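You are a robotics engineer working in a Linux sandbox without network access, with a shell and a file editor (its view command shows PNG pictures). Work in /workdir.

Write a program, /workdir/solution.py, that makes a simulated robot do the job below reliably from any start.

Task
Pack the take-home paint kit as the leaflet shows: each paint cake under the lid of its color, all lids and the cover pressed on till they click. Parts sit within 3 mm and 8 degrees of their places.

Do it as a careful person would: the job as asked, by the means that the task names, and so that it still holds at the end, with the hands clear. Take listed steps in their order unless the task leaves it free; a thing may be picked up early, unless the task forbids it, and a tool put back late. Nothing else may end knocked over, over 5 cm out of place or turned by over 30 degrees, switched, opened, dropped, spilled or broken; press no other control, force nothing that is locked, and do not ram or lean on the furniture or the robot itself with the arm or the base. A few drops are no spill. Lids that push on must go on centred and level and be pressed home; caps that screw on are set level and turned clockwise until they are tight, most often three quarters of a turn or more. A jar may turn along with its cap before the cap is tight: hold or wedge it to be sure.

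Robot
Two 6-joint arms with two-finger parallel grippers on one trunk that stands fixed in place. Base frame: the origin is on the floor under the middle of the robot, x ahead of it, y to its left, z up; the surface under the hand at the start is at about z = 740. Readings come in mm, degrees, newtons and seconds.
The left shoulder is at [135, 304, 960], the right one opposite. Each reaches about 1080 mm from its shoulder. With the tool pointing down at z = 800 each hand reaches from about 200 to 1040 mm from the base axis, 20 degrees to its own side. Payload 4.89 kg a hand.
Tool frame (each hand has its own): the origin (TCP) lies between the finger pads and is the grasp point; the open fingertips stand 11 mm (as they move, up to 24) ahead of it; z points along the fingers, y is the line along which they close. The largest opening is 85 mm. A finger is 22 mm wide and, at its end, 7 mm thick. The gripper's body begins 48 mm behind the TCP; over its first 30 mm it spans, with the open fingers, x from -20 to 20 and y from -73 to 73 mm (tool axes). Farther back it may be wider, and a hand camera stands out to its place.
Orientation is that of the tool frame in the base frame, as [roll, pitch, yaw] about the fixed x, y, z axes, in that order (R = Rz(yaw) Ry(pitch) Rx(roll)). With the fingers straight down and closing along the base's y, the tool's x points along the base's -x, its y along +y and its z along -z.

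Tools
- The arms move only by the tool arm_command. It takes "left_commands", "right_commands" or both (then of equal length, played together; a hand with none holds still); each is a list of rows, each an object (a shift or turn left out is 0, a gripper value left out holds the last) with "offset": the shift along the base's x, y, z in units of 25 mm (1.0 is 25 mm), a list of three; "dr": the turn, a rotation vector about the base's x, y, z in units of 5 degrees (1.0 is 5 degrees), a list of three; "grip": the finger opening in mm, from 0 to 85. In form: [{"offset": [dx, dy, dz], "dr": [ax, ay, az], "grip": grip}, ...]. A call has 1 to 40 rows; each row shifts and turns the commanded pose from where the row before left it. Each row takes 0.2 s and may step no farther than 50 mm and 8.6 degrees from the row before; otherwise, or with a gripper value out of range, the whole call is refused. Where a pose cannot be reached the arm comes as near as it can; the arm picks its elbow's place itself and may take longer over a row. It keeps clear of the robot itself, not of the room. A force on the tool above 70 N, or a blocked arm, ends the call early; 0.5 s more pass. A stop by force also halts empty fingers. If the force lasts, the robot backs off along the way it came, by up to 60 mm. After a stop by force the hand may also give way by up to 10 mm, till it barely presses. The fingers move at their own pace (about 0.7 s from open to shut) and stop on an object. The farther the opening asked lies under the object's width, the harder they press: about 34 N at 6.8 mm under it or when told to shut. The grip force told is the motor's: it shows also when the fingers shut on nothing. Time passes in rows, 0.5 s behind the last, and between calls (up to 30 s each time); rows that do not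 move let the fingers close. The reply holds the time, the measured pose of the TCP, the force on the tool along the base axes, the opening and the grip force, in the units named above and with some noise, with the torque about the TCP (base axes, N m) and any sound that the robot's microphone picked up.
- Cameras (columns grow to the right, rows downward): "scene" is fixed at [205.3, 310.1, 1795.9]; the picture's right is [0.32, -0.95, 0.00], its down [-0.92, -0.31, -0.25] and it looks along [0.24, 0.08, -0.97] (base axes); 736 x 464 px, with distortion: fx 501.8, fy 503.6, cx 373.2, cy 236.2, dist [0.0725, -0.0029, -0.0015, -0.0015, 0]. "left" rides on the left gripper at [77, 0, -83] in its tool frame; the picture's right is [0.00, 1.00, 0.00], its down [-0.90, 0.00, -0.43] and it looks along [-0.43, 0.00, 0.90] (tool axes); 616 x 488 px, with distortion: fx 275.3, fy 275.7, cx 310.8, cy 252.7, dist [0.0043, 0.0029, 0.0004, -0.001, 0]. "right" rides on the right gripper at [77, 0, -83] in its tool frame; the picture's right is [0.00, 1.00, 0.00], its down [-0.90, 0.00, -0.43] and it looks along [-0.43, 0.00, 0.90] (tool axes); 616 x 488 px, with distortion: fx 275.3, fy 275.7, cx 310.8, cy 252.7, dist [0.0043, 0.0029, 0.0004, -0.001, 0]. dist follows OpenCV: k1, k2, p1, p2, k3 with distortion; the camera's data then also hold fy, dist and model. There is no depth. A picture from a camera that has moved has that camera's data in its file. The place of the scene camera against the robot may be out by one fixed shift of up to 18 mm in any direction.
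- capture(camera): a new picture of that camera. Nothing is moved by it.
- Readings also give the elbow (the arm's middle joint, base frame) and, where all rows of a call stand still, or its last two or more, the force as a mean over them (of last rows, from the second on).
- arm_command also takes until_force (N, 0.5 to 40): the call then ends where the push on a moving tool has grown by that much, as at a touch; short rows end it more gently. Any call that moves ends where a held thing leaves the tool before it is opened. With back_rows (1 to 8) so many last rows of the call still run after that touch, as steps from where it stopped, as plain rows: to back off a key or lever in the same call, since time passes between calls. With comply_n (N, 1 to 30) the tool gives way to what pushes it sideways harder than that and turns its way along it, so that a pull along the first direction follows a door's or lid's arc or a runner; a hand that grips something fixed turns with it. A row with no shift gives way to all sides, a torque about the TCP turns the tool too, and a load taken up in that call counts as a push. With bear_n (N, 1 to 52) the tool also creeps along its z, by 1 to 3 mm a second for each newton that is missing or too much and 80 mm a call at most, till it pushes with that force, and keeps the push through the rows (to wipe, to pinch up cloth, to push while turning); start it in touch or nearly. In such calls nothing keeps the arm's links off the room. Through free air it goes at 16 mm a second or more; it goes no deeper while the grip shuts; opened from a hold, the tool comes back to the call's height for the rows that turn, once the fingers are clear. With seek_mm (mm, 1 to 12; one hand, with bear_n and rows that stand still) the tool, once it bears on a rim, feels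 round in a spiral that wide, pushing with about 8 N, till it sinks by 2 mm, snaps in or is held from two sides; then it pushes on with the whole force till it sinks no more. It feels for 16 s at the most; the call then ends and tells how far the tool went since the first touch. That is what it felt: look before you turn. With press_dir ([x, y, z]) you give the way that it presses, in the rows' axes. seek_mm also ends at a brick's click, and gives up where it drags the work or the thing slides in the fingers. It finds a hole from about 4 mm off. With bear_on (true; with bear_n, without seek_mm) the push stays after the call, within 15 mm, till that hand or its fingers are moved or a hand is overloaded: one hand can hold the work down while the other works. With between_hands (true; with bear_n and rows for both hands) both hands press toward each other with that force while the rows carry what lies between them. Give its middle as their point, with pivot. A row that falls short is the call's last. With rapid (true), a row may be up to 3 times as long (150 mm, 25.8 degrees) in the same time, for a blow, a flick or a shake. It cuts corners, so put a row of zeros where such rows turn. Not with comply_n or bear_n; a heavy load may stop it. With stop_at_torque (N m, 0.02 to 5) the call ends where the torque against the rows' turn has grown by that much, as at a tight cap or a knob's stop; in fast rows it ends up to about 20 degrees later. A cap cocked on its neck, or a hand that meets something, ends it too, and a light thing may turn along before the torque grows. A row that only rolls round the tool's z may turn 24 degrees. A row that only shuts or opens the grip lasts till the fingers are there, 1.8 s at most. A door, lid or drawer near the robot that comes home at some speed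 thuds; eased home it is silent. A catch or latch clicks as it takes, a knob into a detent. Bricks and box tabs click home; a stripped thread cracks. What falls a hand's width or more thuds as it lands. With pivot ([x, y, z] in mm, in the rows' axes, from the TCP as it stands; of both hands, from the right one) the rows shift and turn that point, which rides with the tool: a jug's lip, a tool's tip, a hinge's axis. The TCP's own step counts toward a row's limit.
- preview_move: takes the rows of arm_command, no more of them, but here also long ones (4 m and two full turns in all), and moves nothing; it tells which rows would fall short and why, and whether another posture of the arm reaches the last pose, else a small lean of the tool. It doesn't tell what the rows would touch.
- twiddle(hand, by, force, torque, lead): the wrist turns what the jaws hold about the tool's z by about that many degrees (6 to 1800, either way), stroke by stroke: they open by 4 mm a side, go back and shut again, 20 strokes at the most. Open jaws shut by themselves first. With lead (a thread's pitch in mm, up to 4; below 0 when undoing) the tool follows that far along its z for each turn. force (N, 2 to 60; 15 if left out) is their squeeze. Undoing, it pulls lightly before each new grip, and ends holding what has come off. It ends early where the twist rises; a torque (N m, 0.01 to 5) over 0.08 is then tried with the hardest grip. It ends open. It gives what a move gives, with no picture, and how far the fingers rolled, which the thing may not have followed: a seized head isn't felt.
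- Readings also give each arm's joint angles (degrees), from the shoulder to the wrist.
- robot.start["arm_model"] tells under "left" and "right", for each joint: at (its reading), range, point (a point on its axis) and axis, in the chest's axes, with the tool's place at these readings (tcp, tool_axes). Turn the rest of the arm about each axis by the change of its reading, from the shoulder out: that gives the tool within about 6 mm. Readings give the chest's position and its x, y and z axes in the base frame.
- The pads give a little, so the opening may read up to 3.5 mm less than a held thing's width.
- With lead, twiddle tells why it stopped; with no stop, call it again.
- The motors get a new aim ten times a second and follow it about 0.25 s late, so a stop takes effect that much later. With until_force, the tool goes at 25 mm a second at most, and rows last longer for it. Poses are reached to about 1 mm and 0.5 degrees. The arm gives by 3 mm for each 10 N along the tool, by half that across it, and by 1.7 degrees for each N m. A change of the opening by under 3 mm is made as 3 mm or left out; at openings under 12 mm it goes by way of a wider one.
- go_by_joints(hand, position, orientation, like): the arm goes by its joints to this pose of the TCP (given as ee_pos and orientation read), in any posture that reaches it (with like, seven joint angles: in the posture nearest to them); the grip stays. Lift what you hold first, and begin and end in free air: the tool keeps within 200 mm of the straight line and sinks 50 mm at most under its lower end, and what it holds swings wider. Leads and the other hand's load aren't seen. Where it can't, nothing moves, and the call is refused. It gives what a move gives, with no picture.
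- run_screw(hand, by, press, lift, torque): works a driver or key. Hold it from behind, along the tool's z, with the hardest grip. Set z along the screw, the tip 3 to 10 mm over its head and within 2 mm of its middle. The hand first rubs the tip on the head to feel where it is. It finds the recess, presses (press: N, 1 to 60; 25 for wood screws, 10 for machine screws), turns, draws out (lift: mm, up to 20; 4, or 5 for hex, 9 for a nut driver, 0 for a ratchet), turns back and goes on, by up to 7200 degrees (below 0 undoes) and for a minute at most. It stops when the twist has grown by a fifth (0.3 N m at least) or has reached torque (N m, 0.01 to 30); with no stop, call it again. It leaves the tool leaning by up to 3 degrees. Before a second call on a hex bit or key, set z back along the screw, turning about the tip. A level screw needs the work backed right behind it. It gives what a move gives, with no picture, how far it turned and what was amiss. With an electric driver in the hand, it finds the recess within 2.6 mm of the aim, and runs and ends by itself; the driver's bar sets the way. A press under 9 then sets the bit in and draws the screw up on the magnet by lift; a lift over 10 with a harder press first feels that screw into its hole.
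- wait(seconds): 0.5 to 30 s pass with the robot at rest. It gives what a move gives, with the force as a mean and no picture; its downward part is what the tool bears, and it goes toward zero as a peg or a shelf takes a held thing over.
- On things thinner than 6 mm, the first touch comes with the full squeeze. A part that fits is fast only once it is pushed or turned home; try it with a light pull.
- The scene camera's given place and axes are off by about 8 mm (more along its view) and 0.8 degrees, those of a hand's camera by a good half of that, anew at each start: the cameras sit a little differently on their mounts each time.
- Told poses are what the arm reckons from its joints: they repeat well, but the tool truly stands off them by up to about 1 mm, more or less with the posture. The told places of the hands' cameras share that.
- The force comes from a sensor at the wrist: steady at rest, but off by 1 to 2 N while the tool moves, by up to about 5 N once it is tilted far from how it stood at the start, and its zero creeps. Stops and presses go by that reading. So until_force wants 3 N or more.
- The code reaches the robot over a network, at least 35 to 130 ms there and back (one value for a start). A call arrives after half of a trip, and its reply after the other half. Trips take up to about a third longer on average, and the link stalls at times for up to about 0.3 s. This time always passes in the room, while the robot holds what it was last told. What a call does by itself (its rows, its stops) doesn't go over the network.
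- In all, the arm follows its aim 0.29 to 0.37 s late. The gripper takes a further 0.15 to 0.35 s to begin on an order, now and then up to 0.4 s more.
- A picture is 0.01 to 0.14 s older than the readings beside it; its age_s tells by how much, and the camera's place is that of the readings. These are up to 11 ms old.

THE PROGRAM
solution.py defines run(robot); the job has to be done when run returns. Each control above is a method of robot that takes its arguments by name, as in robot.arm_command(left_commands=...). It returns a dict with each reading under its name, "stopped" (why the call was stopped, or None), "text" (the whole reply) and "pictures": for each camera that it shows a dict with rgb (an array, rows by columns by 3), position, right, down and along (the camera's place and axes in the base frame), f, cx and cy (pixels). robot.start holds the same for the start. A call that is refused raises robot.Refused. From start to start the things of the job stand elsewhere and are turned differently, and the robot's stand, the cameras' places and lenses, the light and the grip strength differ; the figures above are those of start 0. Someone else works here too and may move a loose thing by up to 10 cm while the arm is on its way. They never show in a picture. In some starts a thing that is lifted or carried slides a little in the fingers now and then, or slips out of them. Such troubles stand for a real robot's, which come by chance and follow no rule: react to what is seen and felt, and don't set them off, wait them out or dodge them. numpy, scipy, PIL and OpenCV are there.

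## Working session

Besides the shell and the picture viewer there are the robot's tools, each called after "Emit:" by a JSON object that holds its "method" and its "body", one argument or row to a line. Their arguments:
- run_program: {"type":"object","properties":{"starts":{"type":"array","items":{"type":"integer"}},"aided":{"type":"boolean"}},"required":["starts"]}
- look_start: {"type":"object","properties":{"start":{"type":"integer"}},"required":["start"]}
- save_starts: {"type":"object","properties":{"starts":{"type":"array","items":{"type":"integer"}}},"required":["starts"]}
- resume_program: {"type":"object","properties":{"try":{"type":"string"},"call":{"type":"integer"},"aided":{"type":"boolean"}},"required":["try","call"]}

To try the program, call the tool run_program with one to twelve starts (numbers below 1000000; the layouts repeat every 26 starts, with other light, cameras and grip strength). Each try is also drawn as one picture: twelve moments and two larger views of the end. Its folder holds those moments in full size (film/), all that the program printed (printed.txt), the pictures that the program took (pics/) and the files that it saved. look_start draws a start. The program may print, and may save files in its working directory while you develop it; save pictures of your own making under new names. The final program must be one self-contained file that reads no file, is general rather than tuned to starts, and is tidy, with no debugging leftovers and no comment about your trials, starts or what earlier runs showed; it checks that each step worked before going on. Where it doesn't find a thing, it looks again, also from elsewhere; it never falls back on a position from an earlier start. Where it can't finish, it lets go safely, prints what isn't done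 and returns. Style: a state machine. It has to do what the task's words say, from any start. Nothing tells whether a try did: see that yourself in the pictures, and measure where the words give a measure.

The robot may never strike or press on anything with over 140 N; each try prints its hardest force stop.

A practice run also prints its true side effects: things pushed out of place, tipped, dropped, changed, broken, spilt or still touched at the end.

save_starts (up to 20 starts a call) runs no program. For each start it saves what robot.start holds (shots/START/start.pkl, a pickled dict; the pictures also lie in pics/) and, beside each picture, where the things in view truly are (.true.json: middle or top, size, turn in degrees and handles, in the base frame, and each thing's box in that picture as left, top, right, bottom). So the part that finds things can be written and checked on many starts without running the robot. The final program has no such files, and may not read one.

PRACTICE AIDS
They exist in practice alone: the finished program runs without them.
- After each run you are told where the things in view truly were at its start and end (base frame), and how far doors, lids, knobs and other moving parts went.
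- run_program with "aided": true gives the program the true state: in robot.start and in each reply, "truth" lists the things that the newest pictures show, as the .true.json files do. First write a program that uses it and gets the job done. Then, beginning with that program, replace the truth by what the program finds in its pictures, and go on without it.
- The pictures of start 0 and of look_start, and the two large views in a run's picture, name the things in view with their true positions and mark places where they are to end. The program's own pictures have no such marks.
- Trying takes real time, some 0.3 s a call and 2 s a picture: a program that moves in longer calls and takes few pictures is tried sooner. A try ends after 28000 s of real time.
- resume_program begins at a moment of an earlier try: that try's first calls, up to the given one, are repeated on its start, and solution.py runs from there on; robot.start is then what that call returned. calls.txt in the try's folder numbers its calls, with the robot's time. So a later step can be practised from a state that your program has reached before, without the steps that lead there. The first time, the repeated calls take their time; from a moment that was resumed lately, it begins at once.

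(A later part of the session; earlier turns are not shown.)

```bash
cd /workdir && cat build.py && ls && wc -l src/* && cat src/a_base.py src/b_kit.py
```

```text
import sys,glob
parts=sorted(glob.glob('/workdir/src/*.py'))
src=''.join(open(p).read() for p in parts).rstrip('\n')+'\n'
open('/workdir/kit.py','w').write(src)
tail=''.join('\n'+open('/workdir/tails/'+t+'.py').read() for t in sys.argv[1:])
open('/workdir/solution.py','w').write(src+tail)
__pycache__
build.py
cal0.npy
dev.py
found.pkl
kin_t.py
kit.py
pics
rec.py
runs
sheet.py
shots
solution.py
src
start0
t1.py
t10.py
t2.py
t3.py
t4.py
t5.py
t6.py
t7.py
t8.py
t9.py
tails
v
xlib.py
  122 src/a_base.py
  197 src/b_kit.py
  259 src/c_arm.py
  192 src/d_view.py
  181 src/e_fit.py
   89 src/g_job.py
 1040 total
"""Pack the take-home paint kit as its leaflet shows.

The program finds the tray, calibrates the hand cameras on it and surveys the
loose parts.  A state machine then takes the parts in the leaflet's order
through FIND, PLAN, AIM, GRASP, CARRY, INSERT and VERIFY.  A part that lies
awkwardly is first stood on a free spot of the board.

Lengths are in mm, angles in degrees, forces in N; poses are 4 x 4 matrices.
"""
from dataclasses import dataclass, field
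from functools import cached_property, lru_cache
from itertools import product

import cv2
import numpy as np
from scipy.optimize import least_squares
from scipy.spatial import ConvexHull
from scipy.spatial.transform import Rotation


class Setback(Exception):
    """A step did not work out; the state machine decides how to go on."""


# ---------------------------------------------------------------- geometry

X, Y, Z = np.eye(3)


def pose(at=(0, 0, 0), turn=(0, 0, 0)):
    """Poses from positions and rotation vectors; both may be stacked."""
    at, turn = np.broadcast_arrays(np.asarray(at, float), np.asarray(turn, float))
    out = np.tile(np.eye(4), at.shape[:-1] + (1, 1))
    rotation = Rotation.from_rotvec(np.radians(turn).reshape(-1, 3))
    out[..., :3, :3] = rotation.as_matrix().reshape(at.shape + (3,))
    out[..., :3, 3] = at
    return out


def frame(x, y, z, at):
    """Poses from their axes and origins."""
    top = np.stack(np.broadcast_arrays(x, y, z, at), -1)
    return np.concatenate([top, np.broadcast_to([0, 0, 0, 1.0], top.shape[:-2] + (1, 4))], -2)


def turned(axis, angles):
    return pose(turn=np.multiply.outer(angles, axis))


def swung(start, end):
    """The shortest turn that takes one direction to another."""
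    return turned(unit(np.cross(start, end) + 1e-7 * Y), angle(start, end))


def origin(poses):
    return poses[..., :3, 3]


def place(poses, points):
    """Points (n, 3) as seen from outside each of the poses."""
    return points @ np.swapaxes(poses[..., :3, :3], -1, -2) + poses[..., None, :3, 3]


def shifted(poses, by):
    return pose(by) @ poses


def nudged(poses, by):
    """Shift (by[:3]) and turn (by[3:]) poses about their own origins, in base axes."""
    by = np.asarray(by, float)
    return pose(origin(poses) + by[..., :3], by[..., 3:]) @ shifted(poses, -origin(poses))


def gap(start, end):
    """The nudge that takes start to end."""
    turn = end[..., :3, :3] @ np.swapaxes(start[..., :3, :3], -1, -2)
    vector = Rotation.from_matrix(turn.reshape(-1, 3, 3)).as_rotvec().reshape(turn.shape[:-1])
    return np.concatenate([origin(end) - origin(start), np.degrees(vector)], -1)


def length(vectors):
    return np.linalg.norm(vectors, axis=-1)


def unit(vectors):
    return vectors / np.maximum(length(vectors), 1e-9)[..., None]


def angle(a, b):
    return np.degrees(np.arccos(np.clip(np.sum(unit(a) * unit(b), -1), -1, 1)))


def compass(degrees):
    """Level unit vectors with these headings."""
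    a = np.radians(degrees)
    return np.stack([np.cos(a), np.sin(a), np.zeros_like(a)], -1)


def heading(vectors):
    return np.degrees(np.arctan2(vectors[..., 1], vectors[..., 0]))


def rings(*profile, sides=24):
    """Points of a turned shape from its (radius, z) profile."""
    circle = compass(np.arange(sides) * 360 / sides)
    return np.concatenate([r * circle + z * Z for r, z in profile])


def box(xs, ys, zs, spacing=np.inf):
    """Corners of a box, or points on its faces at most spacing apart."""
    axes = [np.linspace(a, b, max(2, 1 + int(np.ceil(abs(b - a) / spacing)))) for a, b in (xs, ys, zs)]
    points = np.array(list(product(*axes)))
    return points[((points == points.min(0)) | (points == points.max(0))).any(1)]


def fill(image, points, value, margin=0):
    """Paint the convex hull of 2-D points, grown by margin pixels."""
    hull = cv2.convexHull(np.round(np.clip(points, -9000, 9000) * 8).astype(np.int32))
    cv2.fillConvexPoly(image, hull, value, shift=3)
    if margin:
        cv2.polylines(image, [hull], True, value, int(2 * margin), shift=3)


# ------------------------------------------------------- the kit's fixed parts
# The tray frame has its origin in the middle of the tray's top face, x toward
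# the leaflet and y to the left.

TABLE_Z = 740.0
TABLE, BOARD, FLOOR = -30.0, -18.0, -13.0
TRAY_HALF = (73.9, 111.7)
BOARD_X, BOARD_Y = (-173, 132), (-418, 418)
WELL_RADIUS = 16.4
WELLS = {"red": (46.8, 85.6), "orange": (46.8, 36.8), "yellow": (46.8, -12.0),
         "dauber": (46.8, -60.8), "green": (-3.0, 85.6), "blue": (-3.0, 36.8),
         "purple": (-3.0, -12.0)}
SLOTS = {"stamp": (-3.0, -60.8, 14.4, 14.4), "house": (21.9, -97.6, 19.4, 3.4),
         "brush": (-49.8, 42.8, 8.0, 60.4), "stick": (-49.8, -67.8, 10.95, 35.5)}
RECESSES = [SLOTS[name][:2] + (20.35, 13.85) for name in ("stick", "brush")]
HOLDER = pose((-135, 180, BOARD), 90 * Z)  # in which the house stands at first
LEAFLET_LEAN, LEAFLET_HALF = 30.0, 213.0
STANDS = [place(HOLDER, box((-29.5, 29.5), (-13.5, 13.5), (0, 10)))] + [
    box((x - 15, x + 15), (y - 4, y + 4), (BOARD, -5)) for x, y in [(-123, -28), (-123, 42), (-135, 255), (-135, 300)]]


def in_cut_out(points):
    """Which points of the tray's top face lie in one of its openings."""
    flat = points[..., None, :2]
    oblongs = np.array(list(SLOTS.values()) + RECESSES)
    return ((length(flat - np.array(list(WELLS.values()))) < WELL_RADIUS).any(-1)
            | (abs(flat - oblongs[:, :2]) < oblongs[:, 2:]).all(-1).any(-1))


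def tray_edges():
    """Points on the edges of the tray's top face, with normals that point off the white."""
    points, normals = [], []
    for x, y in WELLS.values():
        ring = compass(np.arange(0, 360, 15.0))
        points += list(WELL_RADIUS * ring + (x, y, 0))
        normals += list(-ring)
    oblongs = [((0, 0) + TRAY_HALF, 1)] + [(o, -1) for o in list(SLOTS.values()) + RECESSES]
    for ((x, y, a, b), outward), side in product(oblongs, (-1, 1)):
        for out, reach, along, half in ((X, a, Y, b), (Y, b, X, a)):
            for t in np.linspace(2.5 - half, half - 2.5, max(2, int(half / 3))):
                points.append(side * reach * out + t * along + (x, y, 0))
                normals.append(side * outward * out)
    points, normals = np.array(points), np.array(normals)
    tangents = np.cross(Z, normals)
    clear = ~(in_cut_out(points - normals + 2 * tangents) | in_cut_out(points - normals - 2 * tangents))
    return points[clear], normals[clear]


EDGE_POINTS, EDGE_NORMALS = tray_edges()


def fixtures():
    """Convex pieces, in the tray frame, of all that stands still on the table."""
    a, b = TRAY_HALF
    pieces = STANDS + [box(BOARD_X, BOARD_Y, (TABLE, BOARD)), box((-a - 9, a + 9), (-b - 9, b + 9), (BOARD, -11))]
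    x, _, half, _ = RECESSES[0]
    pieces += [box((-a, x - half), (-b, b), (BOARD, 0)), box((x + half, a), (-b, b), (BOARD, 0))]
    ends = [-b] + [y + s * h for _, y, _, h in RECESSES for s in (-1, 1)] + [b]
    pieces += [box((-a, a), ends[i:i + 2], (BOARD, 0)) for i in (0, 2, 4)]
    return pieces


def leaflet_stand(half_width):
    """Steps that enclose the leaning leaflet, seen from the middle of its foot."""
    return [box((h * np.tan(np.radians(LEAFLET_LEAN)) - 2, 320), (-half_width, half_width), (0, h + 10))
            for h in range(0, 280, 10)]


FIXTURES = fixtures()


# ------------------------------------------------------------------- the parts

# Hue, its tolerance, and the least and most saturation after white balance.
COLOURS = {"red": (1, 8, 0.42, 2), "orange": (22, 6, 0.5, 2), "yellow": (48, 7, 0.48, 2),
           "green": (132, 20, 0.28, 2), "teal": (186, 10, 0.42, 2), "blue": (220, 9, 0.44, 2),
           "purple": (264, 14, 0.32, 2), "pink": (330, 13, 0.3, 2), "wood": (35, 5, 0.24, 0.62),
           "brown": (24, 8, 0.25, 0.62), "white": (0, 180, -1, 0.09)}


class Piece:
    """A convex piece of a part; one without a colour is not looked for."""

    def __init__(self, colour, *points, clear=False):
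        self.colour, self.points = colour, np.concatenate(points)
        self.planes = np.unique(ConvexHull(self.points).equations.round(4), axis=0)
        self.opaque = not clear

    def outside(self, points):
        """How far points lie outside each of the piece's faces."""
        return points @ self.planes[:, :3].T + self.planes[:, 3]

    def hides(self, points, eye):
        """Which points lie behind this piece as seen from the eye."""
        rate = (eye - points) @ self.planes[:, :3].T + 1e-9
        crossing = -(self.outside(points) + 0.15) / rate
        return np.where(rate < 0, crossing, 0).max(1).clip(0) < np.where(rate > 0, crossing, 1).min(1)


@dataclass(eq=False)
class Hold:
    """Two opposite sides of a part's first piece that the pads can take."""
    width: float
    xs: tuple  # the sides' extent across the part's axis
    zs: tuple  # and along it
    spin: float = 0  # about the part's z; at 0 the fingers close along its y


@dataclass(eq=False)
class Part:
    """A part of the kit.  Its frame's z is its axis of symmetry."""
    name: str
    pieces: list
    holds: list
    goal: np.ndarray  # its place, in the tray frame
    entry: float  # how far above its place it first meets the rim
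    stances: list  # the directions of its frame that can point up when it rests
    fold: int = 0  # how many turns about z look alike; 0 if it is round
    hollow: tuple = None  # (radius, z) of the recess that tells its two ends apart
    click: float = 0  # the most force for pressing it on, if it clicks
    drop: float = 0  # how far above its place it is let go
    at: np.ndarray = None  # where it was last seen, in the base frame
    done: bool = False
    setbacks: int = 0

    @cached_property
    def points(self):
        return np.concatenate([piece.points for piece in self.pieces])

    @cached_property
    def shell(self):
        return box(*zip(self.points.min(0), self.points.max(0)), 16)

    @cached_property
    def long(self):
        return np.ptp(self.points, axis=0).max() > 60

    def hulls(self, at):
        return [place(at, piece.points) for piece in self.pieces]

    def depth(self, at):
        """How far the part reaches below its origin."""
        return -(self.points @ at[2, :3]).min()

    def spins(self):
        return turned(Z, np.arange(0, 360, 360 / (self.fold or 24)))

    def error(self, at, goal):
        """How far a pose is from a goal, as (shift, turn) and up to the part's symmetry."""
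        turn = length(gap(at, goal @ self.spins())[:, 3:]).min() if self.fold else angle(at[:3, 2], goal[:3, 2])
        return length(origin(at) - origin(goal)), turn


def kit():
    """The parts in the order of the leaflet."""
    def home(xy, z, turn=(0, 0, 0)):
        return pose((xy[0], xy[1], FLOOR + z), turn)

    def cake(paint):
        shape = rings((14.5, -14), (16, -12.5), (16, 12.5), (14.5, 14))
        return Part(f"{paint} cake", [Piece(paint, shape)], [Hold(32, (0, 0), (-12.5, 12.5))],
                    home(WELLS[paint], 14), 13, [Z, X], hollow=(14.0, 14))

    def lid(paint):
        shape = rings((18.5, -5), (18.5, 3.9), (17.4, 5))
        return Part(f"{paint} lid", [Piece(paint, shape)], [Hold(37, (0, 0), (-5, 4))],
                    home(WELLS[paint], 26.5), 6.5, [Z, X], hollow=(16.3, -5), click=30)

    gable = [(x, y, z) for x, z in [(-19, -20), (19, -20), (-19, 6), (19, 6), (0, 20)] for y in (-3, 3)]
    house = Part("house", [Piece("wood", np.array(gable))],
                 [Hold(6, (-19, 19), (-20, 10)), Hold(38, (-2, 2), (-20, 6), 90)],
                 home(SLOTS["house"], 20), 13, [Z, Y], fold=2)
    petals = [Piece("pink", rings((3.6, 15.8), (3.6, 16), sides=8) + 5.85 * way, clear=True) for way in (X, Y, -X, -Y)]
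    stamp = Part("stamp", [Piece("wood", box((-13.7, 13.7), (-13.7, 13.7), (-13.5, 15.8))),
                           Piece("red", box((-12, 12), (-12, 12), (-16, -13.5)))] + petals,
                 [Hold(28, (-13, 13), (-13, 15))], home(SLOTS["stamp"], 16), 13, [Z, X, -Z], fold=4)
    dauber = Part("dauber", [Piece("wood", rings((7.25, 0), (7.25, 17), (5.25, 19.5))),
                             Piece("wood", rings((15.75, -3), (15.75, 0))),
                             Piece("yellow", rings((14.5, -19.5), (16, -17.5), (16, -3)))],
                  [Hold(14.5, (0, 0), (0, 17))], home(WELLS["dauber"], 19.5), 13, [Z, X, -Z])
    stick = Part("stick", [Piece("pink", rings((9.2, -35), (10.6, -33.5), (10.6, 13))),
                           Piece("white", rings((10.6, 13), (10.6, 33.5), (10.3, 35)), clear=True)],
                 [Hold(21, (0, 0), (-33, 13))], home(SLOTS["stick"], 10.5, 90 * X), 12, [X, Z, -Z], drop=1.5)
    brush = Part("brush", [Piece("teal", rings((4.5, -60), (7.5, -55.5), (7.5, 19.5))),
                           Piece(None, rings((7.5, 19.5), (7.5, 40))),
                           Piece("brown", rings((6.5, 40), (6, 51.5), (3, 60)))],
                 [Hold(15, (0, 0), (-30, 19))], home(SLOTS["brush"], 7.5, 90 * X), 12, [X], drop=3)
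    handle = Piece("teal", box((-33, 33), (-5.2, 5.2), (-9, 7.2)), box((-31.2, 31.2), (-7, 7), (-9, 7.2)),
                   box((-31.2, 31.2), (-5.2, 5.2), (-9, 9)))
    cover = Part("cover", [handle, Piece(None, box((-115.5, 115.5), (-77.5, 77.5), (-57, -9)), clear=True)],
                 [Hold(14, (-30, 30), (-9, 6)), Hold(66, (-4, 4), (-9, 6), 90)],
                 home((0, 0), 58, 90 * Z), 12, [Z], fold=2, click=50)
    paints = ["yellow", "orange", "red", "purple", "blue", "green"]
    return ([cake(paint) for paint in paints] + [lid(paint) for paint in paints[3:] + paints[:3]]
            + [house, stamp, dauber, stick, brush, cover])
```

```bash
cd /workdir && cat src/c_arm.py src/g_job.py
```

```text
# ------------------------------------------------------------ arms and hands

PAN_AXIS = np.array([60.0, 420.0, 960.0])  # of the left arm; the right one mirrors it
UPPER_ARM, FOREARM, WRIST_SIDE, WRIST_OUT, HAND = 425.0, 392.0, 134.0, 100.0, 242.0
JOINT_LOW = np.array([-160, -85, 12, -55, 20, -168])
JOINT_HIGH = np.array([160, 105, 156, 262, 160, 168])
MIRROR = np.diag([1.0, -1, 1, 1])
DOWN = np.diag([-1.0, 1, -1, 1])
CAMERA = np.array([77.0, 0, -83])  # in the tool frame
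PARK = shifted(DOWN, (370, 560, 1100))
TRUNK = box((-200, 170), (-560, 560), (0, 810))
WIDE = 85.0
STIFFNESS = 2.6  # N for each mm that the hand is sent past a contact


def slanted(out, tilt):
    return out * np.sin(tilt)[..., None] + Z * np.cos(tilt)[..., None]


def forward(joints):
    """Tool poses of the left arm."""
    pan, shoulder, elbow, pitch, side, roll = np.radians(np.moveaxis(joints, -1, 0))
    out = compass(-np.degrees(pan))
    across = np.cross(Z, out)
    wrist = slanted(out, shoulder + elbow - pitch + np.pi / 2)
    z = np.cross(across, wrist) * np.sin(side)[..., None] - across * np.cos(side)[..., None]
    x = np.cross(z, wrist) * np.sin(roll)[..., None] - wrist * np.cos(roll)[..., None]
    at = (PAN_AXIS + UPPER_ARM * slanted(out, shoulder) + FOREARM * slanted(out, shoulder + elbow)
          - WRIST_SIDE * across + WRIST_OUT * wrist + HAND * z)
    return frame(x, np.cross(z, x), z, at)


def inverse(tools):
    """Joint angles of the left arm (NaN out of reach) and the axis of its first wrist joint."""
    x, z = tools[..., :3, 0], tools[..., :3, 2]
    hub = origin(tools) - HAND * z - PAN_AXIS
    with np.errstate(invalid="ignore"):
        pan = heading(hub) + np.degrees(np.arcsin(WRIST_SIDE / length(hub[..., :2])))
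        out = compass(pan)
        across = np.cross(Z, out)
        lean = np.arctan2(-z[..., 2], np.sum(z * out, -1))
        wrist = slanted(out, lean)
        knuckle = hub - WRIST_OUT * wrist
        far, high = np.sum(knuckle * out, -1), knuckle[..., 2]
        elbow = np.arccos((far**2 + high**2 - UPPER_ARM**2 - FOREARM**2) / (2 * UPPER_ARM * FOREARM))
        side = np.arccos(-np.sum(z * across, -1))
    shoulder = np.arctan2(far, high) - np.arctan2(FOREARM * np.sin(elbow), UPPER_ARM + FOREARM * np.cos(elbow))
    roll = np.arctan2(np.sum(x * np.cross(z, wrist), -1), -np.sum(x * wrist, -1))
    joints = np.stack([-np.radians(pan), shoulder, elbow, shoulder + elbow + np.pi / 2 - lean, side, roll], -1)
    ends = [PAN_AXIS + knuckle + s * across for s in (0, 0.5 * WRIST_SIDE, 1.2 * WRIST_SIDE)]
    return np.degrees(joints), np.stack(ends, -2)


def tip_depth(opening):
    """How far the fingertips stand ahead of the TCP."""
    return np.sqrt(57.15**2 - (opening / 2 - 5.4) ** 2) - 32.85


def finger_boxes(opening):
    """Extents of the pads and links in the tool frame, fingertips first."""
    tip, inner = tip_depth(opening), opening / 2
    finger = [((-11, 11), (inner, inner + 7), (tip - 7, tip)),
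              ((-11, 11), (inner, inner + 12.5), (tip - 38, tip - 7)),
              ((-15, 15), (inner, inner + 22), (tip - 55, tip - 38)),
              ((-20, 20), (0, max(inner + 33, 62)), (-78, min(tip - 55, -48)))]
    return [(xs, (s * ys[0], s * ys[1]), zs) for xs, ys, zs in finger for s in (-1, 1)]


@lru_cache(None)
def pad_points(opening):
    boxes = finger_boxes(opening)
    return np.concatenate([box(*b, 7.5) for b in boxes[:2]] + [box(*b, 16) for b in boxes[2:4]])


@lru_cache(None)
def hand_points(opening):
    pieces = finger_boxes(opening)[4:] + [((30, 100), (-19, 19), (-118, -81)), ((-59, -30), (-19, 19), (-122, -81))]
    wrist = rings(*[(42, z) for z in (-80, -110, -140)], *[(52, z) for z in (-170, -210, -250, -300)], sides=12)
    return np.concatenate([box(*b, 22) for b in pieces] + [wrist])


class Terrain:
    """Height maps of convex obstacles, for testing whether the hand stays above them."""

    CORNER, SHAPE = np.array([-100, -1000]), (2300, 1500)

    def __init__(self, pieces):
        self.pieces = sorted(pieces, key=lambda piece: piece[:, 2].max())
        self.maps = {}

    def height(self, points, margin=0):
        """The highest top within margin of each point."""
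        if margin not in self.maps:
            self.maps[margin] = np.full(self.SHAPE, 10 * TABLE_Z, np.int16)
            for piece in self.pieces:
                fill(self.maps[margin], piece[:, :2] - self.CORNER, int(10 * piece[:, 2].max()), margin)
        cell = np.clip(np.nan_to_num(points[..., :2]) - self.CORNER + 0.5, 0, np.array(self.SHAPE[::-1]) - 1).astype(int)
        return self.maps[margin][cell[..., 1], cell[..., 0]] / 10

    def headroom(self, points, margin):
        """The least height above the terrain in each set of points."""
        return (points[..., 2] - self.height(points, margin)).min(-1)


def line(start, end, step=40.0):
    """Poses along the straight way from start (left out) to end."""
    way = gap(start, end)
    count = max(1, int(np.ceil(max(length(way[:3]) / step, length(way[3:]) / 8))))
    return nudged(start, np.multiply.outer(np.arange(1, count + 1) / count, way))


class Arm:
    """One arm with its gripper and camera."""

    def __init__(self, robot, side, readings):
        self.robot, self.side, self.readings = robot, side, readings
        self.mirror = np.eye(4) if side == "left" else MIRROR
        self.base = place(self.mirror, PAN_AXIS[None])[0]
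        self.park = self.mirrored(PARK)
        self.grip = WIDE
        self.lens = Lens()

    def mirrored(self, tools):
        return self.mirror @ tools @ self.mirror

    def read(self, name):
        return np.asarray(self.readings[f"{self.side}_{name}"], float)

    @property
    def tool(self):
        turn = Rotation.from_euler("xyz", self.read("orientation"), degrees=True)
        return pose(self.read("ee_pos"), np.degrees(turn.as_rotvec()))

    @property
    def opening(self):
        return float(self.read("opening"))

    def joints(self, tools):
        return inverse(self.mirrored(tools))[0]

    def reaches(self, tools, slack=0):
        joints = self.joints(tools)
        return ((joints > JOINT_LOW - slack) & (joints < JOINT_HIGH + slack)).all(-1)

    def clears(self, tools, terrain, opening):
        """Whether the hand behind the pads, the camera and the wrist keep off the terrain."""
        knuckle = place(self.mirror, inverse(self.mirrored(tools))[1])
        return ((terrain.headroom(place(tools, hand_points(opening)), 10) > 6)
                & (terrain.headroom(knuckle, 50) > 65))

    def roams(self, tools, terrain, load=None):
        """Whether the whole hand and its load are in free air."""
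        points = pad_points(self.grip) if load is None else np.concatenate([pad_points(self.grip), load])
        return self.clears(tools, terrain, self.grip) & (terrain.headroom(place(tools, points), 10) > 5)

    def send(self, rows, **options):
        """Run one call of rows given as nudges."""
        commands = [{"offset": (row[:3] / 25).tolist(), "dr": (row[3:] / 5).tolist(), "grip": float(self.grip)}
                    for row in rows]
        reply = self.robot.arm_command(**{f"{self.side}_commands": commands}, **options)
        self.readings.update(reply)
        return reply

    def follow(self, path, **options):
        """Follow poses from where the tool stands; returns the last reply."""
        path = np.concatenate([[self.tool], path])
        rows = gap(path[:-1], path[1:])
        for first in range(0, len(rows), 40):
            reply = self.send(rows[first:first + 40], **options)
            if reply["stopped"]:
                break
        return reply

    def go(self, target, step=40.0, **options):
        return self.follow(line(self.tool, target, step), **options)

    def settle(self, target, within=0.5):
        """Take out what is left of the way to a target close by."""
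        for _ in range(3):
            rest = gap(self.tool, target)
            if length(rest[:3]) < within and length(rest[3:]) < 0.6 * within:
                break
            self.go(target)

        self.grip = float(np.clip(opening, 0, WIDE))
        self.send(np.zeros((1, 6)))

    def routes(self, target):
        """Paths to the target, lowest and straightest first."""
        start = self.tool
        for rise, straight in product((0, 30, 70, 130, 210), (True, False)):
            level = min(origin(start)[2], origin(target)[2]) + rise
            ends = []
            for end in (start, target):
                out = (origin(end) - self.base) * (1, 1, 0)
                up = max(0, level - origin(end)[2])
                ends.append(shifted(end, up * (Z - 0.5 * unit(out) * (length(out) > 700))))
            first, last = self.joints(np.array(ends))
            if np.isnan([first, last]).any():
                continue
            share = np.linspace(0, 1, 400)[:, None]
            across = self.mirrored(forward(first + share * (last - first)))
            if straight:
                across[:, :3, 3] = origin(ends[0]) + share * (origin(ends[1]) - origin(ends[0]))
            steps = gap(across[:-1], across[1:])
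            effort = np.cumsum(np.maximum(length(steps[:, :3]) / 42, length(steps[:, 3:]) / 7.5))
            marks = np.linspace(0, effort[-1], 2 + int(effort[-1]))[1:-1]
            path = [across[1 + np.searchsorted(effort, marks)], [ends[1]]]
            if length(gap(start, ends[0])) > 1:
                path.insert(0, np.concatenate([line(start, ends[0]), [ends[0]]]))
            if length(gap(ends[1], target)) > 1:
                path += [[ends[1]], line(ends[1], target)]
            yield np.concatenate(path)

    def travel(self, target, terrain, load=None):
        """Go to the target through free air."""
        for _ in range(3):
            for path in self.routes(target):
                poses = np.concatenate([[self.tool], path])
                probes = nudged(poses[:-1, None], gap(poses[:-1], poses[1:])[:, None] * [[0.25], [0.5], [0.75], [1]])
                probes = probes.reshape(-1, 4, 4)
                free = self.roams(probes, terrain, load)
                way = origin(probes - poses[0])
                leaving = (length(way[:, :2]) < 0.55 * way[:, 2] + 1) & (np.cumsum(free) == 0)
                smooth = (abs(np.diff(self.joints(poses), axis=0)) < 30).all()
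                if smooth and self.reaches(probes, 4).all() and (free | leaving).all():
                    break
            else:
                raise Setback("no free way for the arm")
            stopped = self.follow(path)["stopped"]
            rest = gap(self.tool, target)
            if length(rest[:3]) < 4 and length(rest[3:]) < 2:
                return
            if stopped:
                raise Setback(f"the arm was stopped: {stopped}")
        raise Setback("the arm fell short")

    def look(self):
        picture = self.robot.capture(camera=self.side)["pictures"][self.side]
        return View(picture, self.lens, self.tool, self.opening)

    def vantage(self, point, distance, facing, terrain, slant=0):
        """A free tool pose whose camera has the point in the clear part of its picture.

        The camera faces as nearly as it can along the heading `facing`, and
        looks at the point about `slant` degrees more from the side than usual.
        """
        out = unit((point - self.base) * (1, 1, 0))
        options = np.array(list(product((0, 12, 24, 36, 48), np.arange(-180, 180, 15), (1, 0.85, 1.2))))
        tilt, swing, scale = options.T
        tools = turned(np.cross(out, Z), tilt) @ turned(Z, facing + swing) @ turned(Y, -slant) @ DOWN
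        aim = CAMERA + np.outer(distance * scale, unit(Z - 0.25 * X))
        tools = shifted(tools, point) @ pose(-aim)
        free = self.reaches(tools, -6) & self.roams(shifted(tools, -15 * Z), terrain)
        cost = np.where(free, tilt + abs(swing) / 2 + 60 * abs(scale - 1), np.inf)
        return tools[cost.argmin()] if free.any() else None


# ------------------------------------------------------------- the state machine

class Job:
    def __init__(self, robot):
        self.robot = robot
        readings = dict(robot.start)
        self.arms = [Arm(robot, side, readings) for side in ("left", "right")]
        self.tray = None

    def other(self, arm):
        return self.arms[arm is self.arms[0]]

    def terrain(self, arm, parked=False):
        """What the arm has to keep off; all that is not yet known counts as tall."""
        idle = self.other(arm)
        pieces = [TRUNK] + [rings((85, 0), (85, 1050), sides=12) + a.base * (1, 1, 0) for a in self.arms]
        hand = origin(idle.park if parked else idle.tool) * (1, 1, 0)
        column = rings((115, 0), (115, 1500), sides=12)
        pieces.append(np.concatenate([column + hand, column + idle.base * (1, 1, 0)]))
        if self.tray is None:
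            return Terrain(pieces + [box((0, 1400), (-1000, 1300), (0, 1010))])
        pieces += [place(self.tray, piece) for piece in FIXTURES]
        return Terrain(pieces + [box((0, 1400), (-1000, 1300), (0, 825))])

    def park(self, arm):
        if length(gap(arm.tool, arm.park)) > 10:
            arm.travel(arm.park, self.terrain(arm))

    def take_over(self, arm):
        """Make this the working arm, with the other one out of its way."""
        self.park(self.other(arm))
        self.arm = arm

    def view(self, point, distance, facing, slant=0):
        """A picture of a point from the working arm."""
        terrain = self.terrain(self.arm)
        tool = self.arm.vantage(point, distance, facing, terrain, slant)
        if tool is None:
            raise Setback("no place to look from")
        self.arm.travel(tool, terrain)
        return self.arm.look()

    def outward(self, point):
        return heading(point - self.arm.base)

    def overviews(self):
        """Ever more pictures of the table, from ever more places."""
        yield [View(picture, Lens()) for picture in self.robot.start["pictures"].values()]
        for arm in self.arms:
            self.park(arm)
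        yield [View(self.robot.capture(camera="scene")["pictures"]["scene"], Lens())]
        for arm, (x, y) in product(self.arms, [(520, 500), (750, 100), (750, 500), (500, 100)]):
            self.take_over(arm)
            point = place(arm.mirror, np.array([[x, y, TABLE_Z]]))[0]
            yield [self.view(point, 420, self.outward(point))]

    def find_tray(self):
        for views in self.overviews():
            matches = [spot_tray(view, np.array([650, 150]), 720, 4, np.arange(0, 360, 6)) for view in views]
            score, rough = max(matches, key=lambda match: match[0])
            if score < 0.7:
                continue
            self.take_over(min(self.arms, key=lambda arm: length(origin(rough) - arm.base)))
            view = self.view(origin(rough), 380, self.outward(origin(rough)))
            yaws = heading(rough[:3, 0]) + np.add.outer((0, 180), np.arange(-8, 9, 2)).ravel()
            score, tray = spot_tray(view, origin(rough), 220, 2, yaws)
            if score > 0.6:
                tray, marks = fit_tray(view, tray, np.array([9, 9, 9, 1, 1, 3]), (4, 3, 2))
                print("tray", round(score, 2), origin(tray).round(), heading(tray[:3, 0]), len(marks[0]))
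                if len(marks[0]) > 0.55 * len(EDGE_POINTS):
                    self.tray = pose(np.append(origin(tray)[:2], TABLE_Z - TABLE), heading(tray[:3, 0]) * Z)
                    return
        raise Setback("the tray is not to be seen")

    def calibration_views(self):
        centre = origin(self.tray)
        facing = self.outward(centre)
        side = compass(facing + 90)
        plan = [(-80, 250, 0, 0), (0, 190, -80, 0), (0, 220, -150, 0), (0, 160, 0, 0), (0, 220, 0, 25),
                (0, 190, 80, 0), (0, 220, 150, 0), (80, 250, 0, 0)]
        return [self.view(centre + aside * side, distance, facing + swing, slant)
                for aside, distance, swing, slant in plan]

    def survey_views(self):
        along = heading(self.tray[:3, 1])
        stops = [(y, along) for y in (-330, -110, 110, 330)] + [(y, along + 180) for y in (330, 110, -110, -330)]
        return [self.view(place(self.tray, np.array([[-30, y, BOARD]]))[0], 310, facing) for y, facing in stops]
```

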